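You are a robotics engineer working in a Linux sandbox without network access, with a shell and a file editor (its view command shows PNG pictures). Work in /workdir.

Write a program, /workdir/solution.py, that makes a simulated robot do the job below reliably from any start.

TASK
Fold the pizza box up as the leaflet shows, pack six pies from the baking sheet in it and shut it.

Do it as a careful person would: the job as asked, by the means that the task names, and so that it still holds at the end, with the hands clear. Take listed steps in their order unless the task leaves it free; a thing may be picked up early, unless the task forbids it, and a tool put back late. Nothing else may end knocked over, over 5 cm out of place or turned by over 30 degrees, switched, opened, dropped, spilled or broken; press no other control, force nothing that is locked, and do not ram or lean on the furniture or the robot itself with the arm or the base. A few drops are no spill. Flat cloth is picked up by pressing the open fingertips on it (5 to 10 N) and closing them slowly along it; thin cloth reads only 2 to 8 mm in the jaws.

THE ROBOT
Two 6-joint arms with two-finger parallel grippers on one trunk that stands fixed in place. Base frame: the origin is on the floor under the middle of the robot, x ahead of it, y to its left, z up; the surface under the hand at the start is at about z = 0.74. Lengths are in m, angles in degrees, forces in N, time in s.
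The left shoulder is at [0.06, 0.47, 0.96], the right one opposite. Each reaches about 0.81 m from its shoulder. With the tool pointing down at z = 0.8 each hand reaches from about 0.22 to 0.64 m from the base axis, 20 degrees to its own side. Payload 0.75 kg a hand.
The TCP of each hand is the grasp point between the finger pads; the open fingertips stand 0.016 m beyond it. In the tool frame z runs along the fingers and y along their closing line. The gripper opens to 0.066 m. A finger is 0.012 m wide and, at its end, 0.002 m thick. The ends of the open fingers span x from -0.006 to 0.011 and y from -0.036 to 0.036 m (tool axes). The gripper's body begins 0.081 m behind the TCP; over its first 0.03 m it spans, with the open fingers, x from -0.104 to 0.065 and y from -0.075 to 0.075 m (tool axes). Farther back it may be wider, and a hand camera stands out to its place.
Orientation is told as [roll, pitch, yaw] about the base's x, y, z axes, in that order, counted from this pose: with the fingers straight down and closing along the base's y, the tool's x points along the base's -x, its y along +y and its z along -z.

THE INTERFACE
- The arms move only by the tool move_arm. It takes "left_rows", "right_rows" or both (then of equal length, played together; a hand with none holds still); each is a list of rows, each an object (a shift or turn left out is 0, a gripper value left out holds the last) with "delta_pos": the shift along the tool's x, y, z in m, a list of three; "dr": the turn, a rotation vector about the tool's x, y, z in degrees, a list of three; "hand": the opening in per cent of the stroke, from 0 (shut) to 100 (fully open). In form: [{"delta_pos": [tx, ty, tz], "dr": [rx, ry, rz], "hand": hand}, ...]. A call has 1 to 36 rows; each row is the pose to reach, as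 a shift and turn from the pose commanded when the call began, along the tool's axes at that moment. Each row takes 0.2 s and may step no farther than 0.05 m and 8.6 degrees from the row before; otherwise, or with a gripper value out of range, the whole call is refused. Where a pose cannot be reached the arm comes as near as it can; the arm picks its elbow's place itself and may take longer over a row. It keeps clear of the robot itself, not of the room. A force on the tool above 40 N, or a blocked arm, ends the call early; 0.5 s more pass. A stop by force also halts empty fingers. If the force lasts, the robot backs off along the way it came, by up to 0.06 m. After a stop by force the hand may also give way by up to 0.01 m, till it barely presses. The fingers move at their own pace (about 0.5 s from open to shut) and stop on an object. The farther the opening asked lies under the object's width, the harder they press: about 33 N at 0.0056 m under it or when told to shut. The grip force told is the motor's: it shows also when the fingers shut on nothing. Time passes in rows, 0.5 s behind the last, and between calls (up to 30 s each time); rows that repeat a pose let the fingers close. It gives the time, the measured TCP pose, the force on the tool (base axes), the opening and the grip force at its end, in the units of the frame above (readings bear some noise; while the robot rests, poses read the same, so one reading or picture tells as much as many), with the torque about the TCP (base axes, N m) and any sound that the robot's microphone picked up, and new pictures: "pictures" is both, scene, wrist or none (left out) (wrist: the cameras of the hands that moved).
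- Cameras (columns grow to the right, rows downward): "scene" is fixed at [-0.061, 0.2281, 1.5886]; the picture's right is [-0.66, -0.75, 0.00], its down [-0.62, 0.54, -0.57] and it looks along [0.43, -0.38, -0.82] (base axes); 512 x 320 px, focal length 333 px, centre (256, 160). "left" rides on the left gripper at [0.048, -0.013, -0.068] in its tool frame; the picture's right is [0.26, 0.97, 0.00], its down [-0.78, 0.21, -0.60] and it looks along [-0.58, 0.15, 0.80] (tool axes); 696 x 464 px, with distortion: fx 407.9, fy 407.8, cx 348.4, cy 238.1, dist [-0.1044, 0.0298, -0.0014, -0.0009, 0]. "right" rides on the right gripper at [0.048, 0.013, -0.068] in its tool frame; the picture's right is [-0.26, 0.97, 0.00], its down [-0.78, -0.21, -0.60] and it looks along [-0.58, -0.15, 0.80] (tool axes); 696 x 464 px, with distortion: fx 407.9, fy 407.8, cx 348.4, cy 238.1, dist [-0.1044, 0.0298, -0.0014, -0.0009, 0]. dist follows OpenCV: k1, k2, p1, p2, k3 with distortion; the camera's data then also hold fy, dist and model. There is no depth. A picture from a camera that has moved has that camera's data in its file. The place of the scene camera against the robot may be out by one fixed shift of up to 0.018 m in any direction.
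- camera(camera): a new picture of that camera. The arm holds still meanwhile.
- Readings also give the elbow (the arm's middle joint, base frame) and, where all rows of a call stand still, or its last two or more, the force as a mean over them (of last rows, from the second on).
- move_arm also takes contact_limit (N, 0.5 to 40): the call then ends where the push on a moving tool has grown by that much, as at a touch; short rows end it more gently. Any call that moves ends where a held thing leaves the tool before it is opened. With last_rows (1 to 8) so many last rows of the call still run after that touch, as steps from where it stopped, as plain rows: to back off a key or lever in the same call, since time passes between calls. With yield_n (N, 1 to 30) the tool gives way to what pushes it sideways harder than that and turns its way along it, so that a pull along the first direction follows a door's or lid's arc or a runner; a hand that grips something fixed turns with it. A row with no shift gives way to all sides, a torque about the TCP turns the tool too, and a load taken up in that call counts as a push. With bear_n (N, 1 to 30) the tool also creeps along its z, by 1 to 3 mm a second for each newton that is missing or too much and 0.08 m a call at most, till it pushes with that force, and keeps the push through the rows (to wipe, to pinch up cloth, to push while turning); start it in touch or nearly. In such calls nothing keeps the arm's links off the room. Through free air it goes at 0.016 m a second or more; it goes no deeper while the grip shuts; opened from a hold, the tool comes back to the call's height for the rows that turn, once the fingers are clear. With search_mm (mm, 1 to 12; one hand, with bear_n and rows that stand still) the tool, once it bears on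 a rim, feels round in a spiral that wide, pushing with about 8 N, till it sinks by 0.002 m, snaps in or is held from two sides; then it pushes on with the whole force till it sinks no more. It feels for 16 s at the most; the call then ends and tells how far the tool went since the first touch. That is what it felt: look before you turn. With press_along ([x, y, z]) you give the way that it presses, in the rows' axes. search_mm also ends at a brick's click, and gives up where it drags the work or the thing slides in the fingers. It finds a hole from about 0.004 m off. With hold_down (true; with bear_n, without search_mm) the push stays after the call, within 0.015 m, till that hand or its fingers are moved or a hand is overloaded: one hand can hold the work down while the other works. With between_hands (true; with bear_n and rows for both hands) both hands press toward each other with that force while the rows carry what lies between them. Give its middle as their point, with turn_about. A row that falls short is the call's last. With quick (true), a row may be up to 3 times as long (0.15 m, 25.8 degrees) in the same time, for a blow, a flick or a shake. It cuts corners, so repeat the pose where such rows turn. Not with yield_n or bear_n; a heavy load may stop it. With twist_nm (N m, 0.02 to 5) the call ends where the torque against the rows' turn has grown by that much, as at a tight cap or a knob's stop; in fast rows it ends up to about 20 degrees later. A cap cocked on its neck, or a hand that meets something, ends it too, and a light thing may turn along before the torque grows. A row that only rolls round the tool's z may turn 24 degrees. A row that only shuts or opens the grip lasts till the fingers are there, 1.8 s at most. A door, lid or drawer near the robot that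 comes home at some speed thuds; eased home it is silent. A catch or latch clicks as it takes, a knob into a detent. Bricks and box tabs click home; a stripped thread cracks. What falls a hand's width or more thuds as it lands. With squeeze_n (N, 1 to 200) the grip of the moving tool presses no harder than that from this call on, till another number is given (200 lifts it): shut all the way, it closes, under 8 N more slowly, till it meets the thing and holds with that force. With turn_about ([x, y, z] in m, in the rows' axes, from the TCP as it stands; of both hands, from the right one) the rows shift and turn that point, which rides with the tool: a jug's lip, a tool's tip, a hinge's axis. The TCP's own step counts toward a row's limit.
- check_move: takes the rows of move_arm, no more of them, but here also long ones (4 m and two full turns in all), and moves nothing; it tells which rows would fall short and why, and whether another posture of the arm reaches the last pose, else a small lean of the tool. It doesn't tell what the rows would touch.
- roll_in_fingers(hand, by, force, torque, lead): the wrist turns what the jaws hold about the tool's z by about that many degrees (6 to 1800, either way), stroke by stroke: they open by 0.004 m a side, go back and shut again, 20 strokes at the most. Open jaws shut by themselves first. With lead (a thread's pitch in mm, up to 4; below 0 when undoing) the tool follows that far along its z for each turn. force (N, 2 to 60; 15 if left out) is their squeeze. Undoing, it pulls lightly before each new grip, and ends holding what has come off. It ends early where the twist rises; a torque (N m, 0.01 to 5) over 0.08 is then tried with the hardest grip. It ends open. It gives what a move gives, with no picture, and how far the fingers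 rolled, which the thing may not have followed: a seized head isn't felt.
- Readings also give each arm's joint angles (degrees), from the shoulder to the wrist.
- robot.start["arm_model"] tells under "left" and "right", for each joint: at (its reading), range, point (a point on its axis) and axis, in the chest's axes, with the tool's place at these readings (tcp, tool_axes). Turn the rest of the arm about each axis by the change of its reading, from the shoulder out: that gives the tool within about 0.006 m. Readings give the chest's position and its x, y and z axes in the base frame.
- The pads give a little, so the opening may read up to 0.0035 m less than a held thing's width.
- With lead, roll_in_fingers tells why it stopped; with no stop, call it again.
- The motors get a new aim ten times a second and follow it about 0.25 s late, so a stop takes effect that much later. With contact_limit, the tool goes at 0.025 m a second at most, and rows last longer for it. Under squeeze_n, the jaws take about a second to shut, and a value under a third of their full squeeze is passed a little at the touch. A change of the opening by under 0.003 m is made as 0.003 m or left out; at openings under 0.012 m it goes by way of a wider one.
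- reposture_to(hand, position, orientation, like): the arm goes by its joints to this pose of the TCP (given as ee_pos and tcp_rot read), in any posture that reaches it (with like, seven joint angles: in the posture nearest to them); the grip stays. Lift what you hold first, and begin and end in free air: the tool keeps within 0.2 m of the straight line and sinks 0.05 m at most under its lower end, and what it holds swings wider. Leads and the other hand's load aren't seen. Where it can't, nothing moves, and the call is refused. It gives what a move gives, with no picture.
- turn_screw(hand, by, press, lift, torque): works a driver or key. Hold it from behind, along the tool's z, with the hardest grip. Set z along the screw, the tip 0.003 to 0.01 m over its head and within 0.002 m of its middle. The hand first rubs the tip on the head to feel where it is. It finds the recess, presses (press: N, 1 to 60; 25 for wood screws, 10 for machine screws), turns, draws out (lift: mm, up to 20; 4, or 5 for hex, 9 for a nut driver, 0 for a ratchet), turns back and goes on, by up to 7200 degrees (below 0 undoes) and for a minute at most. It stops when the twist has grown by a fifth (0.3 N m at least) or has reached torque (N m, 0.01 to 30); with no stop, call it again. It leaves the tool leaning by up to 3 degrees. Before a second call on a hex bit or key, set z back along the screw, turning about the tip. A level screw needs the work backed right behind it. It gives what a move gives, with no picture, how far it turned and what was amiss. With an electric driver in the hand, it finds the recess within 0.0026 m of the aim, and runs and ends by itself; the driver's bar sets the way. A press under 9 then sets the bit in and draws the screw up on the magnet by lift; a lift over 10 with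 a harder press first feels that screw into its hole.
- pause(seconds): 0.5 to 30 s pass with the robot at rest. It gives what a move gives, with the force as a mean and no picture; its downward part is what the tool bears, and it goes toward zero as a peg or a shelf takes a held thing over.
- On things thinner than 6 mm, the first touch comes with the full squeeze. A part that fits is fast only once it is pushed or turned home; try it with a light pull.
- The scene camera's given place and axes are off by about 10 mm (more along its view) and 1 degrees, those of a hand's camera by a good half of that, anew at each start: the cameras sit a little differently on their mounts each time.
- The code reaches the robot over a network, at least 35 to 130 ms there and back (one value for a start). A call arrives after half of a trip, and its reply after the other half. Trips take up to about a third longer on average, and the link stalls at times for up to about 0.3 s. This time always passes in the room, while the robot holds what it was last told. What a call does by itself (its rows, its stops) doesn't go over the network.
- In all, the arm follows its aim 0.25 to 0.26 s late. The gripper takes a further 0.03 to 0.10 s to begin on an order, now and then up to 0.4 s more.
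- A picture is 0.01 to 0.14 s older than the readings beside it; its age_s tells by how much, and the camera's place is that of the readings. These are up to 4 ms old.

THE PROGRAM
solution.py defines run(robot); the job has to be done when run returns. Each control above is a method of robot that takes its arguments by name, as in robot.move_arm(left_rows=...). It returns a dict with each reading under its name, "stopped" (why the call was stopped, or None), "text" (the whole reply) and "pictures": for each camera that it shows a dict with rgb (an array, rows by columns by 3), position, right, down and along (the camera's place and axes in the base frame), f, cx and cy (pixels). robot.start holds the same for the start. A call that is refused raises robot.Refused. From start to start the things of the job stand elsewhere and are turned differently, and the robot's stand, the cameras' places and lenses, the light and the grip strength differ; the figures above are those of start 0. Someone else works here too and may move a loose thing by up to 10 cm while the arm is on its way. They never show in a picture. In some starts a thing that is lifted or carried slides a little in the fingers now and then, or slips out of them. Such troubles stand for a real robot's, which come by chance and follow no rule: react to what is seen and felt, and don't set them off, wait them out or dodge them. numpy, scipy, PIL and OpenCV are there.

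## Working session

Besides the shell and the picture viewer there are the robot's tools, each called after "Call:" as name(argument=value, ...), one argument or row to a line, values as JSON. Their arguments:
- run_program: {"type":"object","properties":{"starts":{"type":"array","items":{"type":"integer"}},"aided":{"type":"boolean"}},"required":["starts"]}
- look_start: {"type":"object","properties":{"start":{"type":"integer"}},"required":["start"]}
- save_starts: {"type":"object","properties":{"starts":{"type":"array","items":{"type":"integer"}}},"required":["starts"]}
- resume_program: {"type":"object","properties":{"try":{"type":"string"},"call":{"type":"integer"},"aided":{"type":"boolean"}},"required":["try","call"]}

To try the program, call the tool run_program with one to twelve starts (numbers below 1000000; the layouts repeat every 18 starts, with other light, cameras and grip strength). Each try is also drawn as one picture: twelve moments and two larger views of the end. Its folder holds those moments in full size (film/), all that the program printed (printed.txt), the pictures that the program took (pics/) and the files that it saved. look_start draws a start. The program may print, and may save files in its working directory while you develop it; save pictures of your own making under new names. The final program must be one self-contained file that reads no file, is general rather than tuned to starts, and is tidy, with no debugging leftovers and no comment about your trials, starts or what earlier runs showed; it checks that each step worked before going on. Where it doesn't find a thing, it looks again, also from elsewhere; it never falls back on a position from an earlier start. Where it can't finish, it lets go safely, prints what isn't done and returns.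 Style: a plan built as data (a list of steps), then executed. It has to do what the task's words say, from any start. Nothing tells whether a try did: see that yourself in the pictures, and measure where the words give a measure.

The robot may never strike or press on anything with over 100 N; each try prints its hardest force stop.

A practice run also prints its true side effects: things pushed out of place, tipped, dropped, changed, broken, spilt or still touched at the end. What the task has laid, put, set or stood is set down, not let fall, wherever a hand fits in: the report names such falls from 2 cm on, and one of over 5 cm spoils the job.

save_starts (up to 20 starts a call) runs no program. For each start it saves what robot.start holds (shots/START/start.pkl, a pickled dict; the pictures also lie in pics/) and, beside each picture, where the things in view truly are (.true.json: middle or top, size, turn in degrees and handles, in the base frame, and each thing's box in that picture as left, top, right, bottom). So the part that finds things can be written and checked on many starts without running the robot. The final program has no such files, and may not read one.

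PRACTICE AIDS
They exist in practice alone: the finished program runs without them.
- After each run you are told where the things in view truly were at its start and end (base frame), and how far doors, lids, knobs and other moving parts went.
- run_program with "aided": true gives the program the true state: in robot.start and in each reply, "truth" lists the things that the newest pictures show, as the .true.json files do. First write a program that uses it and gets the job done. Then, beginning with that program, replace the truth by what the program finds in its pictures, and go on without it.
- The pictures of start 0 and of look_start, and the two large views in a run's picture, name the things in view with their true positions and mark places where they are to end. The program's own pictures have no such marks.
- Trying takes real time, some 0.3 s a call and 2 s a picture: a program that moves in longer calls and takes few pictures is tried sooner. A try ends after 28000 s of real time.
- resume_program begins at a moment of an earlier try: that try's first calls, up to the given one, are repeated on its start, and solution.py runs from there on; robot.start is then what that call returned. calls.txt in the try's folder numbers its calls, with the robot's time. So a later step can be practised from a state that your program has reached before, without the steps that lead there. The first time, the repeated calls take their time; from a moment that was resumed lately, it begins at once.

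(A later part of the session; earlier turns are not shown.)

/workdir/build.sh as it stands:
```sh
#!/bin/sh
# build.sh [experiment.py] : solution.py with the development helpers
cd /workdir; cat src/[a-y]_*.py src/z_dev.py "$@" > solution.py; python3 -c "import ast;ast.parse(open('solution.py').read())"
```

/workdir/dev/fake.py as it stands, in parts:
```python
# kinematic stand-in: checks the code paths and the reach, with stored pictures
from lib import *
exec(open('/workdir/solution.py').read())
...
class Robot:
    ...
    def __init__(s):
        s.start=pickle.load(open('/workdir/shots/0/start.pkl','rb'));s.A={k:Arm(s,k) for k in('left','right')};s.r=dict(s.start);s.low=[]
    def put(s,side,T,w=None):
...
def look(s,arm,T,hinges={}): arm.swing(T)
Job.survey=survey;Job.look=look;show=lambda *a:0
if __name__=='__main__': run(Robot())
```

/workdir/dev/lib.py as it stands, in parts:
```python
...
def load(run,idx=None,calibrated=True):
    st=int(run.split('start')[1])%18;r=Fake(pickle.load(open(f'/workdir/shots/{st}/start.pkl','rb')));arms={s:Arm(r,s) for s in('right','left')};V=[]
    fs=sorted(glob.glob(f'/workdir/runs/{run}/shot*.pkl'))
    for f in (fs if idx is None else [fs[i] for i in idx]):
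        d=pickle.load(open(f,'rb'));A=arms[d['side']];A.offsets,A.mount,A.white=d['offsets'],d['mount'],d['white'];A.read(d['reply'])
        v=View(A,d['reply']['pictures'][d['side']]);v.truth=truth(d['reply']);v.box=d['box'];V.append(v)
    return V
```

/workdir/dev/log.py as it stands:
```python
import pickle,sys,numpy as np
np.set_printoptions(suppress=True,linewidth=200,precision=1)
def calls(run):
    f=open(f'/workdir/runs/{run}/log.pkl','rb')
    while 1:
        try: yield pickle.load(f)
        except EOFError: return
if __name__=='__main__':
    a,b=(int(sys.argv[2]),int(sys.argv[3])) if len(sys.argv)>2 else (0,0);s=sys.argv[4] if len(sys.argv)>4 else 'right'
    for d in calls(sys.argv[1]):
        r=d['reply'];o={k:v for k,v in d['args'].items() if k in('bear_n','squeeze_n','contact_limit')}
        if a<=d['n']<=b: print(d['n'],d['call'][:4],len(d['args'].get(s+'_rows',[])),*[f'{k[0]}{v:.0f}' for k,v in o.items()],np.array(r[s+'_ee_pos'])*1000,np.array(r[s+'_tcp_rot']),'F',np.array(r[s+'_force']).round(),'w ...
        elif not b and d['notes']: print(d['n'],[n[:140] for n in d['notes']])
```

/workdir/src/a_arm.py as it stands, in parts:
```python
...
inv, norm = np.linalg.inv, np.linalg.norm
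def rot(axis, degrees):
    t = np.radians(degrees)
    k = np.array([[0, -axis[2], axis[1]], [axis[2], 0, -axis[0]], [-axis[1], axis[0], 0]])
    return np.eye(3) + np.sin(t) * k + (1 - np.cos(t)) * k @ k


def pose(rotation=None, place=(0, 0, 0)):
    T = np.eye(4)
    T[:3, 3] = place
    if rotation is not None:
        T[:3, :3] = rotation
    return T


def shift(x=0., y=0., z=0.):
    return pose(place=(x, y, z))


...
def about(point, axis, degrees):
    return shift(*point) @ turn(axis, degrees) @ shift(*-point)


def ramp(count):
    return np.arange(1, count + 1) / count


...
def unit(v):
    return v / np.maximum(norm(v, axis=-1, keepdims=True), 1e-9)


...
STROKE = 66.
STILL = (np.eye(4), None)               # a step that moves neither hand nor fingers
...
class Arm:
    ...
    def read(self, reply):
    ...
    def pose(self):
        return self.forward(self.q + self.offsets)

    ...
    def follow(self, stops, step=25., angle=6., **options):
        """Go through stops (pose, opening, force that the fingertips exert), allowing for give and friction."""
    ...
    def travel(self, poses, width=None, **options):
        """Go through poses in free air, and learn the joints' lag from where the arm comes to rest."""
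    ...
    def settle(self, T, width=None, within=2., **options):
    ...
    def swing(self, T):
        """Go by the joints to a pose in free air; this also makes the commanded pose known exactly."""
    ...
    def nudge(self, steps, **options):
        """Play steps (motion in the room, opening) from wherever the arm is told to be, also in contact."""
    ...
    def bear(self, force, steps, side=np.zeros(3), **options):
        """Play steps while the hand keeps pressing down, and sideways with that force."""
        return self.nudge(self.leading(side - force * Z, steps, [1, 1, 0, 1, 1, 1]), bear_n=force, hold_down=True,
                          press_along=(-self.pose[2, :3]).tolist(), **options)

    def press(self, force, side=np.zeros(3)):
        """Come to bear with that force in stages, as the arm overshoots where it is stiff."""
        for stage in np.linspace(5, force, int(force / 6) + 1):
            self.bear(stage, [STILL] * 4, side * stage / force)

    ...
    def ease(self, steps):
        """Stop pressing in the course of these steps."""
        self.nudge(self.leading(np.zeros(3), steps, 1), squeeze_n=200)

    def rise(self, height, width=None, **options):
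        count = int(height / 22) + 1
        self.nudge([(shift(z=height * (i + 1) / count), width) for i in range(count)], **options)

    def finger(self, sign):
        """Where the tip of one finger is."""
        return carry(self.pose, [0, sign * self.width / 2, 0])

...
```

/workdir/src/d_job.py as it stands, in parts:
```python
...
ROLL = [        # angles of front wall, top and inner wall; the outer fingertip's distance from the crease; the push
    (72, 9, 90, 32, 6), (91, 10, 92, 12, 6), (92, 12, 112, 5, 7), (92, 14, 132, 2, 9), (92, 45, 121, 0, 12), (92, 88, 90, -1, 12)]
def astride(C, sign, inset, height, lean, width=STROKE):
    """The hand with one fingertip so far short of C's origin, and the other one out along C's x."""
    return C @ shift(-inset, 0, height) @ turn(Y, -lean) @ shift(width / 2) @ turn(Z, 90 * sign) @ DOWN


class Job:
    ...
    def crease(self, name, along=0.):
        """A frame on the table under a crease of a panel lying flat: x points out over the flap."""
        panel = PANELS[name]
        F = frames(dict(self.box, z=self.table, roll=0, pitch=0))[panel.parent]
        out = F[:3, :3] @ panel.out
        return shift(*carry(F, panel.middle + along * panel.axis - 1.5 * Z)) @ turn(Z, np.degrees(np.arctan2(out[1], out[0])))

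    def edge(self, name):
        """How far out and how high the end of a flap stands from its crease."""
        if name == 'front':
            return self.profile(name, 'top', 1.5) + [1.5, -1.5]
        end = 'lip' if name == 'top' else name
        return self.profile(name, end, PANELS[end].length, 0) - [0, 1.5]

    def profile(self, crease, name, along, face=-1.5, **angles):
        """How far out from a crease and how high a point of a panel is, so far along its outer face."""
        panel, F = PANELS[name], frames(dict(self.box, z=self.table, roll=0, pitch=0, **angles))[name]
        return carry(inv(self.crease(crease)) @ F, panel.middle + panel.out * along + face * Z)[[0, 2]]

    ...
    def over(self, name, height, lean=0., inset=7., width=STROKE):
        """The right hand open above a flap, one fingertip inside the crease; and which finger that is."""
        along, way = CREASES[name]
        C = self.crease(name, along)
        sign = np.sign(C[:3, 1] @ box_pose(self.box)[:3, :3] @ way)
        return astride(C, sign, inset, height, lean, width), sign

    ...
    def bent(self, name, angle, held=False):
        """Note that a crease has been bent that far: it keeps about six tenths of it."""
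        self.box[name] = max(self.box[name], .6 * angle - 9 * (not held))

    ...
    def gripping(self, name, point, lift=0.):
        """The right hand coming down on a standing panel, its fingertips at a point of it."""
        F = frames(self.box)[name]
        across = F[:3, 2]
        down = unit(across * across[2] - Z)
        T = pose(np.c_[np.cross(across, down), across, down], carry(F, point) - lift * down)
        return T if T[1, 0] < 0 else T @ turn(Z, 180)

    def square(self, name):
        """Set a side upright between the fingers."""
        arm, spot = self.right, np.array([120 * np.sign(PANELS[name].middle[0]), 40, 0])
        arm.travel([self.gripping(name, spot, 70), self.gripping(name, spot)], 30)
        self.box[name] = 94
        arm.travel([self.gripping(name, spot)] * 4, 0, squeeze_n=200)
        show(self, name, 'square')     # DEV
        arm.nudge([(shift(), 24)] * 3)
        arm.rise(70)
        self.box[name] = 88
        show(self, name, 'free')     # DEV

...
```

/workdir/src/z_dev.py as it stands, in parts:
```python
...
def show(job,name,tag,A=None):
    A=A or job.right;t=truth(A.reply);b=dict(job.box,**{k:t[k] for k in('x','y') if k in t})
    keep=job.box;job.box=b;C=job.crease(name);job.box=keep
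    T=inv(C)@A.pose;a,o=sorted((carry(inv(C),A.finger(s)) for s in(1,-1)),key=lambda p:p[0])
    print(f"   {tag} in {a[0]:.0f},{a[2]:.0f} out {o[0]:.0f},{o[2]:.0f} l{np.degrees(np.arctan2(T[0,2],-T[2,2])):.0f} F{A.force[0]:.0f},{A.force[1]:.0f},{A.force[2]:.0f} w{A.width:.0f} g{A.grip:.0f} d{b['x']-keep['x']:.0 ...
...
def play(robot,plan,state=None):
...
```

Call:
resume_program(
  try="037_start0",
  call=257,
  aided=true,
)

```text
start 0: the program ran to its end; ended at 820 s after 132 calls; force stops 0; side effects: none; picture: runs/038_start0/film.png
truly, at the start (base frame, m): pizza box middle [0.368, -0.277, 0.741], turned 178.0 degrees; pie middle [0.316, 0.184, 0.755], turned -74.0 degrees; pizza box inside top [0.368, -0.279, 0.743], turned 178.0 degrees; pie middle [0.413, 0.118, 0.755], turned 138.0 degrees; pie middle [0.479, 0.215, 0.755], turned -148.0 degrees; pie middle [0.331, 0.102, 0.755], turned 175.0 degrees; pie middle [0.494, 0.134, 0.755], turned 101.0 degrees; pie middle [0.397, 0.2, 0.755], turned -111.0 degrees; baking sheet middle [0.405, 0.159, 0.744], turned 101.0 degrees; pizza box front wall middle [0.373, -0.145, 0.741], turned to -0.0 degrees (shut 90.0, open 0.0); pizza box wall top middle [0.374, -0.116, 0.741], turned to -0.0 degrees (shut 90.0, open 0.0); pizza box right front ear middle [0.246, -0.14, 0.741], turned to -0.0 degrees (shut 90.0, open 0.0); pizza box inner wall middle [0.375, -0.088, 0.741], turned to 0.0 degrees (shut 90.0, open 0.0); pizza box right side middle [0.241, -0.273, 0.741], turned to 0.0 degrees (shut 90.0, open 0.0); pizza box left front ear middle [0.5, -0.149, 0.741], turned to -0.0 degrees (shut 90.0, open 0.0); pizza box left side middle [0.495, -0.281, 0.741], turned to 0.0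 degrees (shut 90.0, open 0.0)
truly, at the end (base frame, m): pizza box middle [0.399, -0.271, 0.742], turned 171.0 degrees; pie middle [0.316, 0.184, 0.755], turned -74.0 degrees; pizza box inside top [0.399, -0.273, 0.743], turned 171.0 degrees; pie middle [0.413, 0.118, 0.755], turned 138.0 degrees; pie middle [0.479, 0.215, 0.755], turned -148.0 degrees; pie middle [0.331, 0.102, 0.755], turned 175.0 degrees; pie middle [0.494, 0.134, 0.755], turned 101.0 degrees; pie middle [0.397, 0.2, 0.755], turned -111.0 degrees; pizza box inner wall middle [0.42, -0.144, 0.808], turned to 71.4 degrees (shut 90.0, open 0.0); pizza box wall top middle [0.422, -0.132, 0.784], turned to 1.0 degrees (shut 90.0, open 0.0); pizza box front wall middle [0.419, -0.15, 0.761], turned to 51.1 degrees (shut 90.0, open 0.0); pizza box left front ear middle [0.488, -0.179, 0.768], turned to 85.5 degrees (shut 90.0, open 0.0); pizza box right front ear middle [0.337, -0.149, 0.774], turned to 75.2 degrees (shut 90.0, open 0.0); pizza box left side middle [0.5, -0.288, 0.767], turned to 87.8 degrees (shut 90.0, open 0.0); pizza box right side middle [0.292, -0.253, 0.766], turned to 74.4 degrees (shut 90.0, open 0.0); pizza box right back ear middle [0.299, -0.37, 0.773], turned to 69.1 degrees (shut 90.0, open 0.0)
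truly, parts that move: pizza box front wall turns from 90 (shut) to 0 (open) degrees: -0 at the start, -2.3 to 93.2 on the way, 51.1 at the end; pizza box wall top turns from 90 (shut) to 0 (open) degrees: -0 at the start, -4.5 to 12.4 on the way, 1 at the end; pizza box right front ear turns from 90 (shut) to 0 (open) degrees: -0 at the start, -27.8 to 126.3 on the way, 75.2 at the end; pizza box inner wall turns from 90 (shut) to 0 (open) degrees: 0 at the start, 0 to 133.1 on the way, 71.4 at the end; pizza box right side turns from 90 (shut) to 0 (open) degrees: 0 at the start, 0 to 147.8 on the way, 74.4 at the end; pizza box left front ear turns from 90 (shut) to 0 (open) degrees: -0 at the start, -28 to 119.3 on the way, 85.5 at the end; pizza box left side turns from 90 (shut) to 0 (open) degrees: 0 at the start, 0 to 148.2 on the way, 87.8 at the end; pizza box right back ear turns from 90 (shut) to 0 (open) degrees: -0.2 at the start, -27.8 to 119.5 on the way, 69.1 at the end
0.72 ov0.97 at 406,-240,-9 err[ 1.3  3.4 -0.1  0.5] far front ear=69/68.9
== fold_ear near front ear @ 321
 look7 sh0.75 ov0.97 at 406,-239,-9 err[1.5 3.7 0.1 0.6]
   press in -13,-23 out 31,-20 l2 F0,2,20 w65 g0 d-1,-4,-1 a-10.3 far side=71.2 near side=71.2 
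   turn in -14,-23 out -9,-22 l2 F2,3,20 w8 g0 d-2,-4,-1 a126.0 far side=71.2 near side=69.4 
   open in -15,-23 out 22,-21 l2 F-4,-4,22 w50 g0 d-4,-6,-1 a79.0 far side=71.3 near side=71.4 
 look8 sh0.73 ov0.97 at 401,-242,-9 err[1.3 3.6 0.1 0.2] near front ear=73/74.7
== watch top lip far front ear near front ear @ 339
== inspect front @ 339
 look9 sh0.74 ov0.95 at 402,-244,-9 err[ 1.7  1.7 -0.5 -0. ] front=1/0.0
== pry front 10 @ 341
   touch in -2,3 out 64,-0 l-3 F2,3,1 w66 g0 d-3,-9,0 a0.0 top=0.8 lip=79.1 far front ear=68.9 near front ear=74.6 
   span in 10,3 out 63,0 l-3 F1,4,11 w53 g2 d-3,-14,0 a0.0 top=1.0 lip=79.5 far front ear=68.8 near front ear=74.5 
   close in 10,3 out 61,0 l-3 F2,6,18 w52 g12 d-4,-14,0 a-0.0 top=1.5 lip=88.5 far front ear=68.8 near front ear=74.5 
   roll in 6,8 out 40,45 l47 F-3,3,17 w51 g16 d-3,-14,0 a49.1 top=6.6 lip=92.8 far front ear=71.9 near front ear=74.5 
== inspect front @ 358
 look10 sh0.72 ov0.94 at 400,-258,-9 err[ 1.   1.3 -0.4  0.4] front=29/26.1
== pry front 10 @ 360
   touch in -12,3 out 54,2 l-1 F-2,-0,9 w66 g0 d-1,-1,-0 a26.1 top=1.5 lip=79.4 far front ear=69.8 near front ear=74.5 
   span in 1,3 out 47,2 l-1 F7,8,6 w46 g2 d-2,-5,-0 a34.2 top=1.3 lip=79.3 far front ear=69.6 near front ear=74.3 
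   close in 2,3 out 42,1 l-2 F2,4,18 w40 g2 d-2,-7,-0 a42.3 top=1.0 lip=79.3 far front ear=69.6 near front ear=74.3 
   roll in 1,4 out 26,32 l49 F-2,3,18 w37 g0 d-2,-7,-0 a93.2 top=1.0 lip=71.4 far front ear=101.9 near front ear=102.2 
== inspect front @ 377
 look11 sh0.77 ov0.94 at 400,-269,-9 err[ 0.8  2.6 -0.5 -0.4] front=54/52.9
== square far side @ 379
   square in -2,22 out 0,22 l4 F8,5,-4 w2 g33 d-1,-2,0 t2 a91.9 top=1.0 lip=71.4 far front ear=88.6 near front ear=75.3 
   free in -16,87 out 8,89 l4 F1,1,-4 w24 g0 d-1,-2,0 a87.8 top=1.0 lip=71.4 far front ear=85.5 near front ear=75.2 
== square near side @ 383
   square in 6,80 out 6,80 l5 F-2,-3,0 w0 g26 d-1,-2,0 a74.4 top=1.0 lip=71.4 far front ear=85.5 near front ear=75.2 
   free in -4,141 out 20,144 l6 F0,1,-4 w24 g0 d-1,-2,0 a74.4 top=1.0 lip=71.4 far front ear=85.5 near front ear=75.2 
== inspect front @ 387
 look12 sh0.85 ov0.93 at 401,-268,-9 err[ 1.8  2.9 -0.9 -0.1] front=52/51.1
== end @ 389
```

```bash
cd /workdir; cut -c1-170 runs/038_start0/printed.txt | head -40; python3 - <<'E'
import json,glob
d=json.load(open(glob.glob('shots/0/pics/*scene*true*')[0]))
for k,v in d.items():
    if isinstance(v,list):
        for t in v:
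            if 'wall' in t['name']: print(t)
    else: print(k,v)
E
```

```text
== fix @ 257
== move_box 407 -271 3 @ 257
 look0 sh0.69 ov0.97 at 405,-273,3 err[ 1.5  4.1 -0.7  0.7] far side=86/86.7
== watch far side near side @ 264
== fold_ear far back ear @ 264
 look1 sh0.84 ov0.99 at 405,-274,3 err[ 1.1  2.8 -1.1  0.6]
   press in -21,-24 out 23,-20 l2 F1,-1,20 w66 g0 d-1,-3,-1 a-12.1 far side=86.7 near side=87.7 
   # 279 stopped in row 6 (right hand): the held thing left the tool; the comma
   turn in -15,-24 out -8,-24 l3 F-1,0,1 w8 g0 d3,1,-3 a116.2 far side=67.2 near side=87.7  the held thing left the tool;
   open in 5,-24 out 43,-21 l4 F4,1,18 w50 g0 d26,22,-13 a63.3 far side=71.7 near side=87.6 
 look2 sh0.87 ov0.99 at 431,-250,-10 err[ 1.4  2.3 -0.7  0.3] far back ear=70/63.3
== fold_ear near back ear @ 285
 look3 sh0.91 ov0.99 at 431,-249,-10 err[ 1.1  2.7 -0.1  0.3]
   press in -21,-24 out 23,-21 l2 F-4,-1,25 w65 g0 d-1,-3,-0 a-13.0 far side=71.7 near side=87.6 
   turn in -16,-25 out -11,-24 l2 F2,-4,18 w7 g0 d-2,-4,1 a119.5 far side=71.7 near side=73.3 
   open in -16,-24 out 20,-22 l2 F-1,-1,16 w50 g0 d-4,1,-0 a70.2 far side=71.7 near side=73.1 
 look4 sh0.91 ov0.99 at 406,-234,-11 err[ 1.3  1.9 -1.3  0.7] near back ear=74/69.5
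== fold_ear far front ear @ 303
 look5 sh0.78 ov0.97 at 406,-234,-11 err[ 1.   1.7 -0.1  0.7]
   press in -14,-23 out 30,-19 l2 F8,6,19 w65 g0 d-1,-2,-1 a-9.1 far side=71.9 near side=None 
   turn in -14,-23 out -7,-23 l2 F2,2,21 w9 g11 d0,-3,0 a117.0 far side=67.5 near side=70.9 
   open in -12,-23 out 24,-21 l2 F-1,0,21 w49 g0 d2,-7,1 a74.0 far side=67.9 near side=71.0 
 look6 sh0.72 ov0.97 at 406,-240,-9 err[ 1.3  3.4 -0.1  0.5] far front ear=69/68.9
== fold_ear near front ear @ 321
 look7 sh0.75 ov0.97 at 406,-239,-9 err[1.5 3.7 0.1 0.6]
   press in -13,-23 out 31,-20 l2 F0,2,20 w65 g0 d-1,-4,-1 a-10.3 far side=71.2 near side=71.2 
   turn in -14,-23 out -9,-22 l2 F2,3,20 w8 g0 d-2,-4,-1 a126.0 far side=71.2 near side=69.4 
   open in -15,-23 out 22,-21 l2 F-4,-4,22 w50 g0 d-4,-6,-1 a79.0 far side=71.3 near side=71.4 
 look8 sh0.73 ov0.97 at 401,-242,-9 err[1.3 3.6 0.1 0.2] near front ear=73/74.7
== watch top lip far front ear near front ear @ 339
== inspect front @ 339
 look9 sh0.74 ov0.95 at 402,-244,-9 err[ 1.7  1.7 -0.5 -0. ] front=1/0.0
== pry front 10 @ 341
   touch in -2,3 out 64,-0 l-3 F2,3,1 w66 g0 d-3,-9,0 a0.0 top=0.8 lip=79.1 far front ear=68.9 near front ear=74.6 
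   span in 10,3 out 63,0 l-3 F1,4,11 w53 g2 d-3,-14,0 a0.0 top=1.0 lip=79.5 far front ear=68.8 near front ear=74.5 
   close in 10,3 out 61,0 l-3 F2,6,18 w52 g12 d-4,-14,0 a-0.0 top=1.5 lip=88.5 far front ear=68.8 near front ear=74.5 
   roll in 6,8 out 40,45 l47 F-3,3,17 w51 g16 d-3,-14,0 a49.1 top=6.6 lip=92.8 far front ear=71.9 near front ear=74.5 
== inspect front @ 358
 look10 sh0.72 ov0.94 at 400,-258,-9 err[ 1.   1.3 -0.4  0.4] front=29/26.1
== pry front 10 @ 360
time_s 0.0
{'name': 'pizza box front wall', 'centre': [0.373, -0.145, 0.741], 'moves': 'turns', 'axis': [1.0, -0.03, 0.0], 'pivot': [0.372, -0.17, 0.741], 'now': -0.0, 'shut_open': [90.0, 0.0], 'box': [236, 146, 291, 198]}
{'name': 'pizza box wall top', 'centre': [0.374, -0.116, 0.741], 'moves': 'turns', 'axis': [1.0, -0.03, 0.0], 'pivot': [0.374, -0.119, 0.741], 'now': -0.0, 'shut_open': [90.0, 0.0], 'box': [235, 155, 277, 199]}
{'name': 'pizza box inner wall', 'centre': [0.375, -0.088, 0.741], 'handles': [[0.375, -0.07, 0.741]], 'moves': 'turns', 'axis': [1.0, -0.03, 0.0], 'pivot': [0.374, -0.113, 0.741], 'now': 0.0, 'shut_open': [90.0, 0.0], 'box': [223, 156, 275, 207]}
```

```bash
cd /workdir; python3 dev/log.py 038_start0 380 388;  python3 dev/log.py 038_start0 272 285
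```

```text
380 move 19 [ 516.  -247.6  776.2] [14.2  1.3 83.1] F [ 1. -0.  3.] w29.9 g0 
381 move 7 s200 [ 504.7 -245.4  777.8] [-4.2  1.4 83.7] F [ 8.  5. -4.] w1.8 g33 
382 move 3 [ 504.9 -245.2  778.7] [-4.5  1.2 83.7] F [ 7.  2. -3.] w23.8 g0 
383 move 4 [ 501.  -246.2  843.8] [-4.4  1.4 83.5] F [ 1.  1. -4.] w23.8 g0 
384 move 14 [ 298.3 -204.   846.5] [-19.1   0.7  83.4] F [-0.  1.  3.] w29.9 g0 
385 move 7 s200 [ 301.  -220.8  835.5] [ 4.3  2.4 83.5] F [-2. -3.  0.] w0.0 g26 
386 move 3 [ 301.  -220.8  835.1] [ 4.3  2.5 83.5] F [-4. -3.  0.] w24.1 g0 
387 move 4 [ 299.9 -221.6  898.4] [ 5.3  3.5 83.6] F [ 0.  1. -4.] w24.1 g0 
388 repo 0 [ 421.9 -145.1  874.6] [-2.1 -0.1 -6.5] F [-6. -4.  1.] w24.1 g0 
272 move 4 b5 [ 523.  -375.6  762. ] [-3.9  1.  52.6] F [2. 1. 2.] w65.9 g0 
273 move 4 b10 [ 523.7 -375.7  761. ] [-4.2  0.7 52.7] F [-5. -2. 16.] w65.9 g0 
274 move 4 b14 [ 523.6 -375.6  761. ] [-4.1  0.7 52.7] F [ 6.  1. 14.] w65.5 g0 
275 move 4 b19 [ 523.5 -375.6  761. ] [-4.1  0.7 52.7] F [ 1. -1. 20.] w65.5 g0 
276 move 6 b19 s200 [ 514.1 -376.9  760.5] [-4.6  0.7 36.9] F [ 1. -1. 20.] w51.8 g0 
277 move 10 b19 s200 [ 502.  -375.6  760.1] [-4.9  0.   7.7] F [ 1. -0. 21.] w35.6 g0 
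278 move 14 b19 s200 [ 492.3 -371.1  759.7] [ -5.2  -1.  -36.1] F [-7. -4. 21.] w21.2 g0 
279 move 6 b19 s200 [ 496.9 -365.1  759.6] [ -5.1  -1.3 -34.3] F [-1.  0.  1.] w8.3 g0 ['stopped in row 6 (right hand): the held thing left the tool; the commanded pose is now the measured one']
280 paus 0 [ 497.  -365.4  759.9] [ -5.1  -1.2 -34.7] F [-3. -2.  0.] w7.2 g0 
281 move 15 b19 s200 [ 485.2 -380.8  760.8] [ -5.2  -1.3 -35.1] F [ 4.  1. 18.] w50.4 g0 
282 move 3 s200 [ 481.1 -381.8  761.7] [ -5.9  -0.6 -34.9] F [ 1.  0. -5.] w50.4 g0 
283 move 5 [ 480.6 -381.7  859. ] [ -6.   -0.4 -35.1] F [ 0.  0. -4.] w50.4 g0 
284 repo 0 [ 404.1 -262.4  908.7] [ -1.1  -2.5 -84.3] F [ 7.  4. -2.] w50.4 g0 
285 move 1 s200 [ 403.5 -262.   908.7] [ -1.3  -2.2 -84.5] F [ 6.  3. -1.] w65.9 g0 
```

```bash
cd /workdir; python3 - <<'E'
p='src/d_job.py';s=open(p).read()
s=s.replace("""        arm.travel([self.gripping(name, spot, 70), self.gripping(name, spot)], 30)
        self.box[name] = 94
        arm.travel([self.gripping(name, spot)] * 4, 0, squeeze_n=200)
""","""        out, self.box[name] = self.crease(name)[:3, 0], 94
        arm.travel([shift(*8 * out) @ self.gripping(name, spot, lift) for lift in (70, 0)], 40)
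        arm.travel([self.gripping(name, spot)] * 4, 0, squeeze_n=200)
""")
open(p,'w').write(s)
E
cat > exp/e1.py <<'E'
def roll(self):
        arm, C, sign = self.right, self.crease('front'), self.over('front', 0)[1]
        before = np.array([self.box['front'], self.box['top'], self.box['lip'], 54])
        def stop(stage, force, lift=0.):
            out, high = self.profile('front', 'lip', 36, **dict(zip(('front', 'top', 'lip'), stage)))
            width = min(stage[3] - out, STROKE)
            return astride(C, sign, -out - 1, high + lift, 0, width), width, C[:3, :3] @ [0, 0, -force]
        arm.travel([stop(before, 0, 40)[0]], stop(before, 0)[1])
        arm.settle(stop(before, 0, 10)[0])
        for *after, force in ROLL[:5]:
            arm.follow([stop(before + (after - before) * t, force) for t in ramp(6)], step=5, squeeze_n=200)
            before = np.array(after)
            show(self, 'front', 'roll')
def pinch(self):
        self.right.nudge([(shift(), 0)] * 5)
        show(self, 'front', 'shut')
def push(self):
        arm, C = self.right, self.crease('front')
        for f in (10,18,24,30):
            arm.bear(f,[(shift(),0)]*3,squeeze_n=200 if f<20 else 18)
            show(self, 'front', 'bear%d'%f)
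def run(robot):
    global VERBOSE
    VERBOSE=70
    play(robot,[(watch,'top','lip','far front ear','near front ear'),('square','near side'),('inspect','front'),(roll,),(pinch,),(push,)],'/workdir/runs/038_start0/state389.pkl')
E
./build.sh exp/e1.py; cd dev; python3 fake.py 2>&1 | tail -3
```

```text
== pinch @ 405
== push @ 406
== end @ 410
```

Call:
resume_program(
  try="038_start0",
  call=389,
  aided=true,
)

```text
start 0: the program ran to its end; ended at 857 s after 22 calls; force stops 0; side effects: pie box front is still touched; pie box inner is still touched; picture: runs/039_start0/film.png
truly, at the start (base frame, m): pizza box middle [0.368, -0.277, 0.741], turned 178.0 degrees; pie middle [0.316, 0.184, 0.755], turned -74.0 degrees; pizza box inside top [0.368, -0.279, 0.743], turned 178.0 degrees; pie middle [0.413, 0.118, 0.755], turned 138.0 degrees; pie middle [0.479, 0.215, 0.755], turned -148.0 degrees; pie middle [0.331, 0.102, 0.755], turned 175.0 degrees; pie middle [0.494, 0.134, 0.755], turned 101.0 degrees; pie middle [0.397, 0.2, 0.755], turned -111.0 degrees; baking sheet middle [0.405, 0.159, 0.744], turned 101.0 degrees; pizza box front wall middle [0.373, -0.145, 0.741], turned to -0.0 degrees (shut 90.0, open 0.0); pizza box wall top middle [0.374, -0.116, 0.741], turned to -0.0 degrees (shut 90.0, open 0.0); pizza box right front ear middle [0.246, -0.14, 0.741], turned to -0.0 degrees (shut 90.0, open 0.0); pizza box inner wall middle [0.375, -0.088, 0.741], turned to 0.0 degrees (shut 90.0, open 0.0); pizza box right side middle [0.241, -0.273, 0.741], turned to 0.0 degrees (shut 90.0, open 0.0); pizza box left front ear middle [0.5, -0.149, 0.741], turned to -0.0 degrees (shut 90.0, open 0.0); pizza box left side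 middle [0.495, -0.281, 0.741], turned to 0.0 degrees (shut 90.0, open 0.0)
truly, at the end (base frame, m): pizza box middle [0.399, -0.275, 0.742], turned 170.0 degrees; pie middle [0.316, 0.184, 0.755], turned -74.0 degrees; pizza box inside top [0.399, -0.276, 0.743], turned 170.0 degrees; pie middle [0.413, 0.118, 0.755], turned 138.0 degrees; pie middle [0.479, 0.215, 0.755], turned -148.0 degrees; pie middle [0.331, 0.102, 0.755], turned 175.0 degrees; pie middle [0.494, 0.134, 0.755], turned 101.0 degrees; pie middle [0.397, 0.2, 0.755], turned -111.0 degrees; pizza box inner wall middle [0.417, -0.176, 0.771], turned to 119.5 degrees (shut 90.0, open 0.0); pizza box front wall middle [0.418, -0.17, 0.767], turned to 90.5 degrees (shut 90.0, open 0.0); pizza box wall top middle [0.417, -0.173, 0.794], turned to 59.9 degrees (shut 90.0, open 0.0); pizza box left side middle [0.5, -0.292, 0.767], turned to 89.3 degrees (shut 90.0, open 0.0); pizza box right side middle [0.299, -0.257, 0.767], turned to 89.3 degrees (shut 90.0, open 0.0); pizza box right back ear middle [0.306, -0.374, 0.767], turned to 69.0 degrees (shut 90.0, open 0.0); pizza box left back ear middle [0.455, -0.402, 0.767], turned to 62.6 degrees (shut 90.0, open 0.0); pizza box back wall middle [0.377, -0.405, 0.742], turned to -0.1 degrees (shut 90.0, open 0.0)
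truly, parts that move: pizza box front wall turns from 90 (shut) to 0 (open) degrees: -0 at the start, -0 to 93.2 on the way, 90.5 at the end; pizza box wall top turns from 90 (shut) to 0 (open) degrees: -0 at the start, -0 to 59.9 on the way, 59.9 at the end; pizza box right front ear turns from 90 (shut) to 0 (open) degrees: -0 at the start, -12.9 to 126.3 on the way, 90 at the end; pizza box inner wall turns from 90 (shut) to 0 (open) degrees: 0 at the start, 0 to 135.6 on the way, 119.5 at the end; pizza box right side turns from 90 (shut) to 0 (open) degrees: 0 at the start, 0 to 91.5 on the way, 89.3 at the end; pizza box left front ear turns from 90 (shut) to 0 (open) degrees: -0 at the start, -11.9 to 119.3 on the way, 90 at the end; pizza box left side turns from 90 (shut) to 0 (open) degrees: 0 at the start, 0 to 91.9 on the way, 89.3 at the end; pizza box right back ear turns from 90 (shut) to 0 (open) degrees: -13 at the start, -13 to 119.5 on the way, 69 at the end
== watch top lip far front ear near front ear @ 389
== square near side @ 389
   square in -2,19 out -0,19 l4 F0,0,-6 w2 g33 d0,-3,-1 t2 a91.5 top=1.0 lip=71.4 far front ear=85.1 near front ear=88.4 
   free in -13,85 out 11,87 l4 F0,0,-4 w24 g0 d0,-3,-1 a87.9 top=1.0 lip=71.4 far front ear=85.1 near front ear=85.4 
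== inspect front @ 393
 look0 sh0.80 ov0.93 at 403,-268,-10 err[ 1.6  3.  -1.3  0.3] front=52/49.4
== roll @ 395
   roll in -16,60 out 36,59 l-0 F6,6,-1 w52 g0 d-2,-3,-0 a67.1 top=3.6 lip=104.7 far front ear=86.9 near front ear=87.0 
   roll in -34,49 out 17,48 l-0 F6,6,-1 w52 g0 d-2,-3,-0 a79.8 top=4.7 lip=109.0 far front ear=88.4 near front ear=88.5 
   roll in -30,36 out 8,36 l-0 F0,1,5 w38 g0 d-2,-4,-0 a85.7 top=5.9 lip=122.2 far front ear=89.2 near front ear=89.2 
   roll in -21,25 out 5,25 l-1 F-5,-5,7 w26 g2 d-3,-6,-0 a90.4 top=11.5 lip=135.6 far front ear=89.9 near front ear=89.9 
   roll in -12,19 out 5,19 l-1 F-5,-4,12 w17 g6 d-3,-6,-0 a90.5 top=37.3 lip=128.1 far front ear=89.9 near front ear=89.9 
== pinch @ 406
   shut in -4,16 out 4,16 l-1 F0,1,6 w8 g29 d-3,-7,-0 t1 a90.6 top=56.6 lip=122.6 far front ear=90.0 near front ear=90.0 
== push @ 407
   bear10 in -4,16 out 4,16 l-1 F-1,0,9 w8 g30 d-3,-7,-0 a90.5 top=57.9 lip=121.4 far front ear=90.0 near front ear=90.0 
   bear18 in -4,16 out 4,16 l-1 F5,4,18 w8 g30 d-3,-7,-0 a90.5 top=58.5 lip=120.9 far front ear=90.0 near front ear=90.0 
   bear24 in -4,16 out 4,15 l-0 F3,3,23 w8 g18 d-4,-7,-0 a90.5 top=59.5 lip=119.9 far front ear=90.0 near front ear=90.0 
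   bear30 in -4,14 out 4,14 l-0 F5,5,26 w9 g18 d-4,-7,-0 a90.5 top=59.9 lip=119.6 far front ear=90.0 near front ear=90.0 
== end @ 411
```

```bash
cd /workdir
cat > exp/e1.py <<'E'
def skew(self, C, front, top, lip, hover, lean, push=0.):
        angles = dict(front=front, top=top, lip=lip)
        ridge, spot = self.profile('front', 'lip', 0, 0, **angles), self.profile('front', 'lip', 27, **angles)
        normal = self.profile('front', 'lip', 27, -2.5, **angles) - spot
        spot = spot + normal * (5 * abs(normal[0]) - push)
        out, high = ridge[0], max(ridge[1] + 2 + hover, spot[1])
        across = np.array([out - spot[0], 0, high - spot[1]]) / 64
        across[1] = -np.sqrt(1 - across @ across)
        down = rot(Y, -lean) @ -Z
        down = unit(down - across * (down @ across))
        return C @ pose(np.c_[np.cross(across, down), across, down], [out, -30, high] - across * 32)
A=[(72,4,98,12,0),(88,5,106,7,0),(92,7,116,4,2)]
B=[((92,12,130,0,4),14),((92,35,128,0,8),20),((92,60,120,0,13),25),((92,88,92,0,15),29),((92,88,92,0,15,3),29)]
def roll(self):
        arm, C = self.right, self.crease('front')
        before = np.array([self.box['front'], self.box['top'], self.box['lip'], 20, 0])
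        arm.swing(shift(z=45) @ skew(self, C, *before))
        arm.settle(shift(z=8) @ skew(self, C, *before), 64)
        for after in A:
            arm.follow([(skew(self, C, *before + (after - before) * t), 64, -7 * Z) for t in ramp(6)], step=5, squeeze_n=200)
            before = np.array(after)
            show(self, 'front', 'roll')
        arm.bear(8, [STILL] * 4)
        arm.bear(13, [STILL] * 4)
        show(self, 'front', 'land')
def over(self):
        arm, C = self.right, self.crease('front')
        before = np.array([92,7,120,0,2,0])
        for after, force in B:
            after = np.r_[after, 0][:6]
            arm.bear(force, [(skew(self, C, *before + (after - before) * t) @ inv(skew(self, C, *before)), None) for t in ramp(6)] )
            before = after
            show(self, 'front', 'over')
def run(robot):
    global VERBOSE
    VERBOSE=120
    play(robot,[(watch,'top','lip'),(roll,),(over,)],'/workdir/runs/039_start0/state395.pkl')
E
./build.sh exp/e1.py; cd dev; sed -i 's/;show=lambda \*a:0/;show=show if len(sys.argv)>1 else lambda *a:0/; s/^from lib import \*/from lib import *\nimport sys/' fake.py; python3 fake.py 1 2>&1 | tail -14
```

```text
   land in -42,43 out -17,58 l6 F-1,0,-1 w64 g0 d0,0,10 aNone top=None lip=None 
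== over @ 406
   over in -40,37 out -18,56 l9 F-1,0,-1 w64 g0 d0,0,10 aNone top=None lip=None 
   over in -40,28 out -26,52 l12 F-1,0,-1 w64 g0 d0,0,10 aNone top=None lip=None 
   over in -39,21 out -31,47 l15 F-1,0,-1 w64 g0 d0,0,10 aNone top=None lip=None 
   over in -43,17 out -35,43 l16 F-1,0,-1 w64 g0 d0,0,10 aNone top=None lip=None 
!! reach right [ 392.4 -205.4  783.5] [ 42.5  23.2 123.5 -49.3  11.1 176. ]
!! reach right [ 392.1 -204.9  783.4] [ 42.7  23.3 123.5 -49.9  11.4 177.2]
!! reach right [ 391.8 -204.4  783.4] [ 42.9  23.3 123.4 -50.6  11.6 178.4]
!! reach right [ 391.6 -203.9  783.4] [ 43.1  23.4 123.3 -51.   11.9 179.5]
!! reach right [ 391.3 -203.4  783.4] [ 43.3  23.4 123.3 -51.5  12.2 180.5]
!! reach right [ 391.1 -202.9  783.4] [ 43.5  23.5 123.2 -51.8  12.5 181.5]
   over in -39,17 out -34,43 l15 F-1,0,-1 w64 g0 d0,0,10 aNone top=None lip=None 
== end @ 411
```

```bash
cd /workdir; sed -i "s/s.r=dict(s.start);s.low/s.r=dict(s.start,truth=[]);s.low/" dev/fake.py
sed -i 's/across\[1\] = -np.sqrt/across[1] = np.sqrt/; s/np.c_\[np.cross(across, down), across, down\], \[out, -30, high\]/np.c_[np.cross(-across, down), -across, down], [out, 30, high]/' exp/e1.py; ./build.sh exp/e1.py; cd dev;  python3 - <<'E'
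import sys;sys.argv=['',1]
exec(open('fake.py').read().replace("if __name__=='__main__'","if 0"))
_s=show
def show(job,*a): _s(job,*a);print('      ',job.right.q)
R=Robot();print(R.A['right'].range.T);run(R)
E
```

```text
[[-175. -104.    2. -175. -105. -175.]
 [ 175.   70.  178.  175.  126.  175.]]
== watch top lip @ 395
== roll @ 395
   roll in -14,52 out 13,62 l3 F-1,0,-1 w64 g0 d0,0,10 aNone top=None lip=None 
       [ 37.2  36.2  85.3   7.2  63.3 155.6]
   roll in -30,46 out -3,62 l5 F-1,0,-1 w64 g0 d0,0,10 aNone top=None lip=None 
       [ 33.7  36.   87.3  12.2  64.  149.9]
   roll in -32,39 out -7,57 l8 F-1,0,-1 w64 g0 d0,0,10 aNone top=None lip=None 
       [ 32.   36.4  88.5  15.8  62.9 144.7]
   land in -39,39 out -14,57 l6 F-1,0,-1 w64 g0 d0,0,10 aNone top=None lip=None 
       [ 32.   36.2  88.9  14.8  64.3 145.4]
== over @ 406
   over in -37,33 out -15,57 l9 F-1,0,-1 w64 g0 d0,0,10 aNone top=None lip=None 
       [ 30.   38.2  87.2  19.3  66.9 138.8]
   over in -35,26 out -20,55 l12 F-1,0,-1 w64 g0 d0,0,10 aNone top=None lip=None 
       [ 27.6  41.   84.9  23.7  70.8 129.1]
   over in -32,19 out -25,51 l15 F-1,0,-1 w64 g0 d0,0,10 aNone top=None lip=None 
       [ 26.1  43.   83.7  26.8  72.5 120.2]
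   over in -35,16 out -28,47 l16 F-1,0,-1 w64 g0 d0,0,10 aNone top=None lip=None 
       [ 25.4  42.5  85.9  28.1  70.5 118.5]
   over in -32,16 out -28,47 l15 F-1,0,-1 w64 g0 d0,0,10 aNone top=None lip=None 
       [ 25.8  43.4  84.   27.1  72.2 116.9]
== end @ 411
```

Call:
resume_program(
  try="039_start0",
  call=395,
  aided=true,
)

```text
start 0: the program ran to its end; ended at 855 s after 15 calls; force stops 0; side effects: pie box is still touched; pie box inner is still touched; picture: runs/040_start0/film.png
truly, at the start (base frame, m): pizza box middle [0.368, -0.277, 0.741], turned 178.0 degrees; pie middle [0.316, 0.184, 0.755], turned -74.0 degrees; pizza box inside top [0.368, -0.279, 0.743], turned 178.0 degrees; pie middle [0.413, 0.118, 0.755], turned 138.0 degrees; pie middle [0.479, 0.215, 0.755], turned -148.0 degrees; pie middle [0.331, 0.102, 0.755], turned 175.0 degrees; pie middle [0.494, 0.134, 0.755], turned 101.0 degrees; pie middle [0.397, 0.2, 0.755], turned -111.0 degrees; baking sheet middle [0.405, 0.159, 0.744], turned 101.0 degrees; pizza box front wall middle [0.373, -0.145, 0.741], turned to -0.0 degrees (shut 90.0, open 0.0); pizza box wall top middle [0.374, -0.116, 0.741], turned to -0.0 degrees (shut 90.0, open 0.0); pizza box right front ear middle [0.246, -0.14, 0.741], turned to -0.0 degrees (shut 90.0, open 0.0); pizza box inner wall middle [0.375, -0.088, 0.741], turned to 0.0 degrees (shut 90.0, open 0.0); pizza box right side middle [0.241, -0.273, 0.741], turned to 0.0 degrees (shut 90.0, open 0.0); pizza box left front ear middle [0.5, -0.149, 0.741], turned to -0.0 degrees (shut 90.0, open 0.0); pizza box left side middle [0.495, -0.281, 0.741], turned to 0.0 degrees (shut 90.0, open 0.0)
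truly, at the end (base frame, m): pizza box middle [0.398, -0.256, 0.741], turned 171.0 degrees; pie middle [0.316, 0.184, 0.755], turned -74.0 degrees; pizza box inside top [0.398, -0.258, 0.743], turned 171.0 degrees; pie middle [0.413, 0.118, 0.755], turned 138.0 degrees; pie middle [0.479, 0.215, 0.755], turned -148.0 degrees; pie middle [0.331, 0.102, 0.755], turned 175.0 degrees; pie middle [0.494, 0.134, 0.755], turned 101.0 degrees; pie middle [0.397, 0.2, 0.755], turned -111.0 degrees; pizza box inner wall middle [0.412, -0.166, 0.786], turned to 100.8 degrees (shut 90.0, open 0.0); pizza box front wall middle [0.415, -0.147, 0.767], turned to 80.8 degrees (shut 90.0, open 0.0); pizza box wall top middle [0.415, -0.144, 0.795], turned to 27.8 degrees (shut 90.0, open 0.0); pizza box left side middle [0.499, -0.271, 0.767], turned to 89.5 degrees (shut 90.0, open 0.0); pizza box right side middle [0.298, -0.241, 0.767], turned to 89.5 degrees (shut 90.0, open 0.0); pizza box left back ear middle [0.456, -0.382, 0.767], turned to 62.6 degrees (shut 90.0, open 0.0); pizza box right back ear middle [0.307, -0.357, 0.767], turned to 69.0 degrees (shut 90.0, open 0.0); pizza box back wall middle [0.378, -0.387, 0.741], turned to 0.0 degrees (shut 90.0, open 0.0)
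truly, parts that move: pizza box front wall turns from 90 (shut) to 0 (open) degrees: -0 at the start, -0 to 90.5 on the way, 80.8 at the end; pizza box wall top turns from 90 (shut) to 0 (open) degrees: -0 at the start, -0 to 37.9 on the way, 27.8 at the end; pizza box right front ear turns from 90 (shut) to 0 (open) degrees: -0 at the start, -0 to 90 on the way, 89 at the end; pizza box inner wall turns from 90 (shut) to 0 (open) degrees: 0 at the start, 0 to 136.9 on the way, 100.8 at the end; pizza box right side turns from 90 (shut) to 0 (open) degrees: 0 at the start, 0 to 91.5 on the way, 89.5 at the end; pizza box left front ear turns from 90 (shut) to 0 (open) degrees: -0 at the start, -0 to 90 on the way, 89 at the end; pizza box left side turns from 90 (shut) to 0 (open) degrees: 0 at the start, 0 to 89.6 on the way, 89.5 at the end; pizza box right back ear turns from 90 (shut) to 0 (open) degrees: 69.1 at the start, 69 to 69.1 on the way, 69 at the end
== watch top lip @ 395
== roll @ 395
   roll in -5,57 out 22,66 l3 F1,0,4 w66 g0 d-6,-7,-0 a72.6 top=4.1 lip=107.5 
   roll in -20,51 out 7,66 l5 F3,1,4 w66 g0 d-6,-7,-0 a80.6 top=5.2 lip=113.7 
   roll in -24,41 out 1,60 l8 F-1,-1,6 w66 g0 d-6,-7,-0 a85.7 top=6.3 lip=125.6 
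   land in -26,40 out -0,59 l8 F1,1,15 w66 g1 d-6,-7,-0 a87.2 top=6.5 lip=124.4 
== over @ 405
   over in -27,35 out -4,59 l10 F-1,-1,13 w66 g1 d-6,-7,-0 a90.5 top=8.5 lip=129.6 
   over in -22,28 out -5,58 l14 F-3,-1,21 w66 g1 d-6,-7,-0 a90.5 top=14.8 lip=136.9 
   over in -17,23 out -7,56 l17 F-4,-2,27 w66 g1 d-6,-7,-0 a90.5 top=37.9 lip=128.0 
   over in -43,4 out -37,36 l17 F-3,-4,28 w64 g0 d-5,12,1 a80.5 top=27.7 lip=100.5 
   over in -44,4 out -38,36 l16 F-13,-10,33 w63 g0 d-5,12,1 a80.8 top=27.8 lip=100.8 
== end @ 410
```

```bash
cd /workdir
cat > exp/e1.py <<'E'
def pry2(self, name, N=24, S=14):
        arm, C, sign = self.right, self.crease(name), self.over(name, 0)[1]
        (out, high), axis, inward, start = self.edge(name), C[:3, 1], -C[:3, 0], self.box[name]
        inset = min(7.5, 62 - out)
        lean = np.degrees(np.arctan2(min(high - 2, 3), out + inset)) if high > 3 else -1.6
        arm.travel([self.over(name, height, lean, inset)[0] for height in (70, 22)], STROKE)
        arm.settle(self.over(name, 6, lean, inset)[0], STROKE, step=8, within=1.2)
        arm.press(N, 3 * inward)
        show(self, name, 'press')
        arm.bear(N, [(shift(*.5 * (STROKE - out - inset) * t * inward), out + inset - 7) for t in [*ramp(3),1,1,1]], 4 * inward, squeeze_n=S)
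        show(self, name, 'close')
        marks = [0, 4, 10, 17, 24, 32, 42, 50]
        for before, after in zip(marks, marks[1:]):
            if arm.grip < 3 and start < 18:
                break
            self.bent(name, start + before + 2)
            arm.bear(N, [(about(arm.finger(sign), axis, (before - after) * t), out + inset - 7 - (after > 20) * 4) for t in ramp(3)], 4 * inward,
                     squeeze_n=S)
            show(self, name, 'r')
        arm.ease([(shift(z=6 * t), min(arm.width + 12 * t, 66)) for t in ramp(3)])
        arm.rise(100)
        show(self, name, 'free')
def run(robot):
    global VERBOSE
    VERBOSE=120
    play(robot,[(watch,'lip','front'),('inspect','top'),(pry2,'top')],'/workdir/runs/026_start0/state148.pkl')
E
./build.sh exp/e1.py; cd dev; python3 fake.py | tail -2
```

```text
== pry2 top @ 149
== end @ 163
```

Call:
resume_program(
  try="026_start0",
  call=148,
  aided=true,
)

```text
start 0: the program ran to its end; ended at 297 s after 19 calls; force stops 0; side effects: none; picture: runs/041_start0/film.png
truly, at the start (base frame, m): pizza box middle [0.368, -0.277, 0.741], turned 178.0 degrees; pie middle [0.316, 0.184, 0.755], turned -74.0 degrees; pizza box inside top [0.368, -0.279, 0.743], turned 178.0 degrees; pie middle [0.413, 0.118, 0.755], turned 138.0 degrees; pie middle [0.479, 0.215, 0.755], turned -148.0 degrees; pie middle [0.331, 0.102, 0.755], turned 175.0 degrees; pie middle [0.494, 0.134, 0.755], turned 101.0 degrees; pie middle [0.397, 0.2, 0.755], turned -111.0 degrees; baking sheet middle [0.405, 0.159, 0.744], turned 101.0 degrees; pizza box front wall middle [0.373, -0.145, 0.741], turned to -0.0 degrees (shut 90.0, open 0.0); pizza box wall top middle [0.374, -0.116, 0.741], turned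 to -0.0 degrees (shut 90.0, open 0.0); pizza box right front ear middle [0.246, -0.14, 0.741], turned to -0.0 degrees (shut 90.0, open 0.0); pizza box inner wall middle [0.375, -0.088, 0.741], turned to 0.0 degrees (shut 90.0, open 0.0); pizza box right side middle [0.241, -0.273, 0.741], turned to 0.0 degrees (shut 90.0, open 0.0); pizza box left front ear middle [0.5, -0.149, 0.741], turned to -0.0 degrees (shut 90.0, open 0.0); pizza box left side middle [0.495, -0.281, 0.741], turned to 0.0 degrees (shut 90.0, open 0.0)
truly, at the end (base frame, m): pizza box middle [0.388, -0.287, 0.742], turned 175.0 degrees; pie middle [0.316, 0.184, 0.755], turned -74.0 degrees; pizza box inside top [0.388, -0.289, 0.743], turned 175.0 degrees; pie middle [0.413, 0.118, 0.755], turned 138.0 degrees; pie middle [0.479, 0.215, 0.755], turned -148.0 degrees; pie middle [0.331, 0.102, 0.755], turned 175.0 degrees; pie middle [0.494, 0.134, 0.755], turned 101.0 degrees; pie middle [0.397, 0.2, 0.755], turned -111.0 degrees; pizza box inner wall middle [0.404, -0.099, 0.748], turned to 14.1 degrees (shut 90.0, open 0.0); pizza box wall top middle [0.402, -0.126, 0.742], turned to 0.4 degrees (shut 90.0, open 0.0); pizza box front wall middle [0.399, -0.155, 0.742], turned to -0.0 degrees (shut 90.0, open 0.0); pizza box right front ear middle [0.293, -0.146, 0.767], turned to -0.4 degrees (shut 90.0, open 0.0); pizza box left front ear middle [0.507, -0.164, 0.766], turned to -0.0 degrees (shut 90.0, open 0.0); pizza box right side middle [0.282, -0.278, 0.767], turned to 79.3 degrees (shut 90.0, open 0.0); pizza box left side middle [0.496, -0.296, 0.766], turned to 74.9 degrees (shut 90.0, open 0.0); baking sheet middle [0.405, 0.159, 0.744], turned 101.0 degrees
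truly, parts that move: pizza box front wall turns from 90 (shut) to 0 (open) degrees: -0 at the start, -0.1 to 0.3 on the way, -0 at the end; pizza box wall top turns from 90 (shut) to 0 (open) degrees: -0 at the start, -0 to 14.6 on the way, 0.4 at the end; pizza box right front ear turns from 90 (shut) to 0 (open) degrees: -0 at the start, -0.4 to -0 on the way, -0.4 at the end; pizza box inner wall turns from 90 (shut) to 0 (open) degrees: 0 at the start, 0 to 36.7 on the way, 14.1 at the end; pizza box right side turns from 90 (shut) to 0 (open) degrees: 0 at the start, 0 to 79.4 on the way, 79.3 at the end; pizza box left front ear turns from 90 (shut) to 0 (open) degrees: -0 at the start, -0 to -0 on the way, -0 at the end; pizza box left side turns from 90 (shut) to 0 (open) degrees: 0 at the start, 0 to 74.9 on the way, 74.9 at the end; pizza box right back ear turns from 90 (shut) to 0 (open) degrees: -0.2 at the start, -0.2 to -0.2 on the way, -0.2 at the end
== watch lip front @ 148
== inspect top @ 148
 look0 sh0.52 ov0.97 at 391,-274,-5 err[ 1.9  4.  -0.6  0.8] top=2/0.1
== pry2 top @ 150
   press in -6,3 out 59,0 l-2 F6,10,28 w65 g0 d-2,-4,-1 a0.4 lip=0.2 front=-0.0 
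   close in -6,3 out 58,0 l-2 F10,14,23 w64 g13 d-2,-4,-1 a0.4 lip=0.1 front=-0.0 
   r in -6,3 out 58,4 l1 F7,12,26 w64 g12 d-2,-4,-1 a2.5 lip=2.2 front=-0.1 
   r in -6,3 out 57,11 l7 F6,12,27 w63 g13 d-2,-4,-1 a6.1 lip=6.1 front=-0.1 
   r in -6,3 out 55,18 l14 F6,9,28 w63 g13 d-2,-4,-1 a10.4 lip=10.4 front=-0.1 
   r in -6,3 out 52,25 l21 F9,12,22 w62 g12 d-2,-4,-1 a14.2 lip=14.8 front=-0.1 
   r in -6,3 out 47,32 l29 F6,10,28 w60 g12 d-2,-4,-1 a14.6 lip=24.3 front=-0.1 
   r in 2,4 out 43,36 l39 F3,8,19 w52 g8 d-2,-9,0 a8.5 lip=36.7 front=-0.0 
   # 165 stopped in row 3 (right hand): the held thing left the tool; the commanded pose is now the measured one
   r in 5,3 out 41,39 l45 F0,-1,4 w50 g0 d-2,-10,0 a0.4 lip=14.1 front=-0.1  the held thing left the tool;
   free in 2,93 out 46,136 l44 F1,0,-4 w62 g0 d-3,-13,0 a0.4 lip=14.1 front=-0.0 
== end @ 167
```

```bash
cd /workdir
sed -i "s/(pry2,'top')\]/(pry2,'top',18,6.5)]/" exp/e1.py; ./build.sh exp/e1.py
```

```text
(no output)
```

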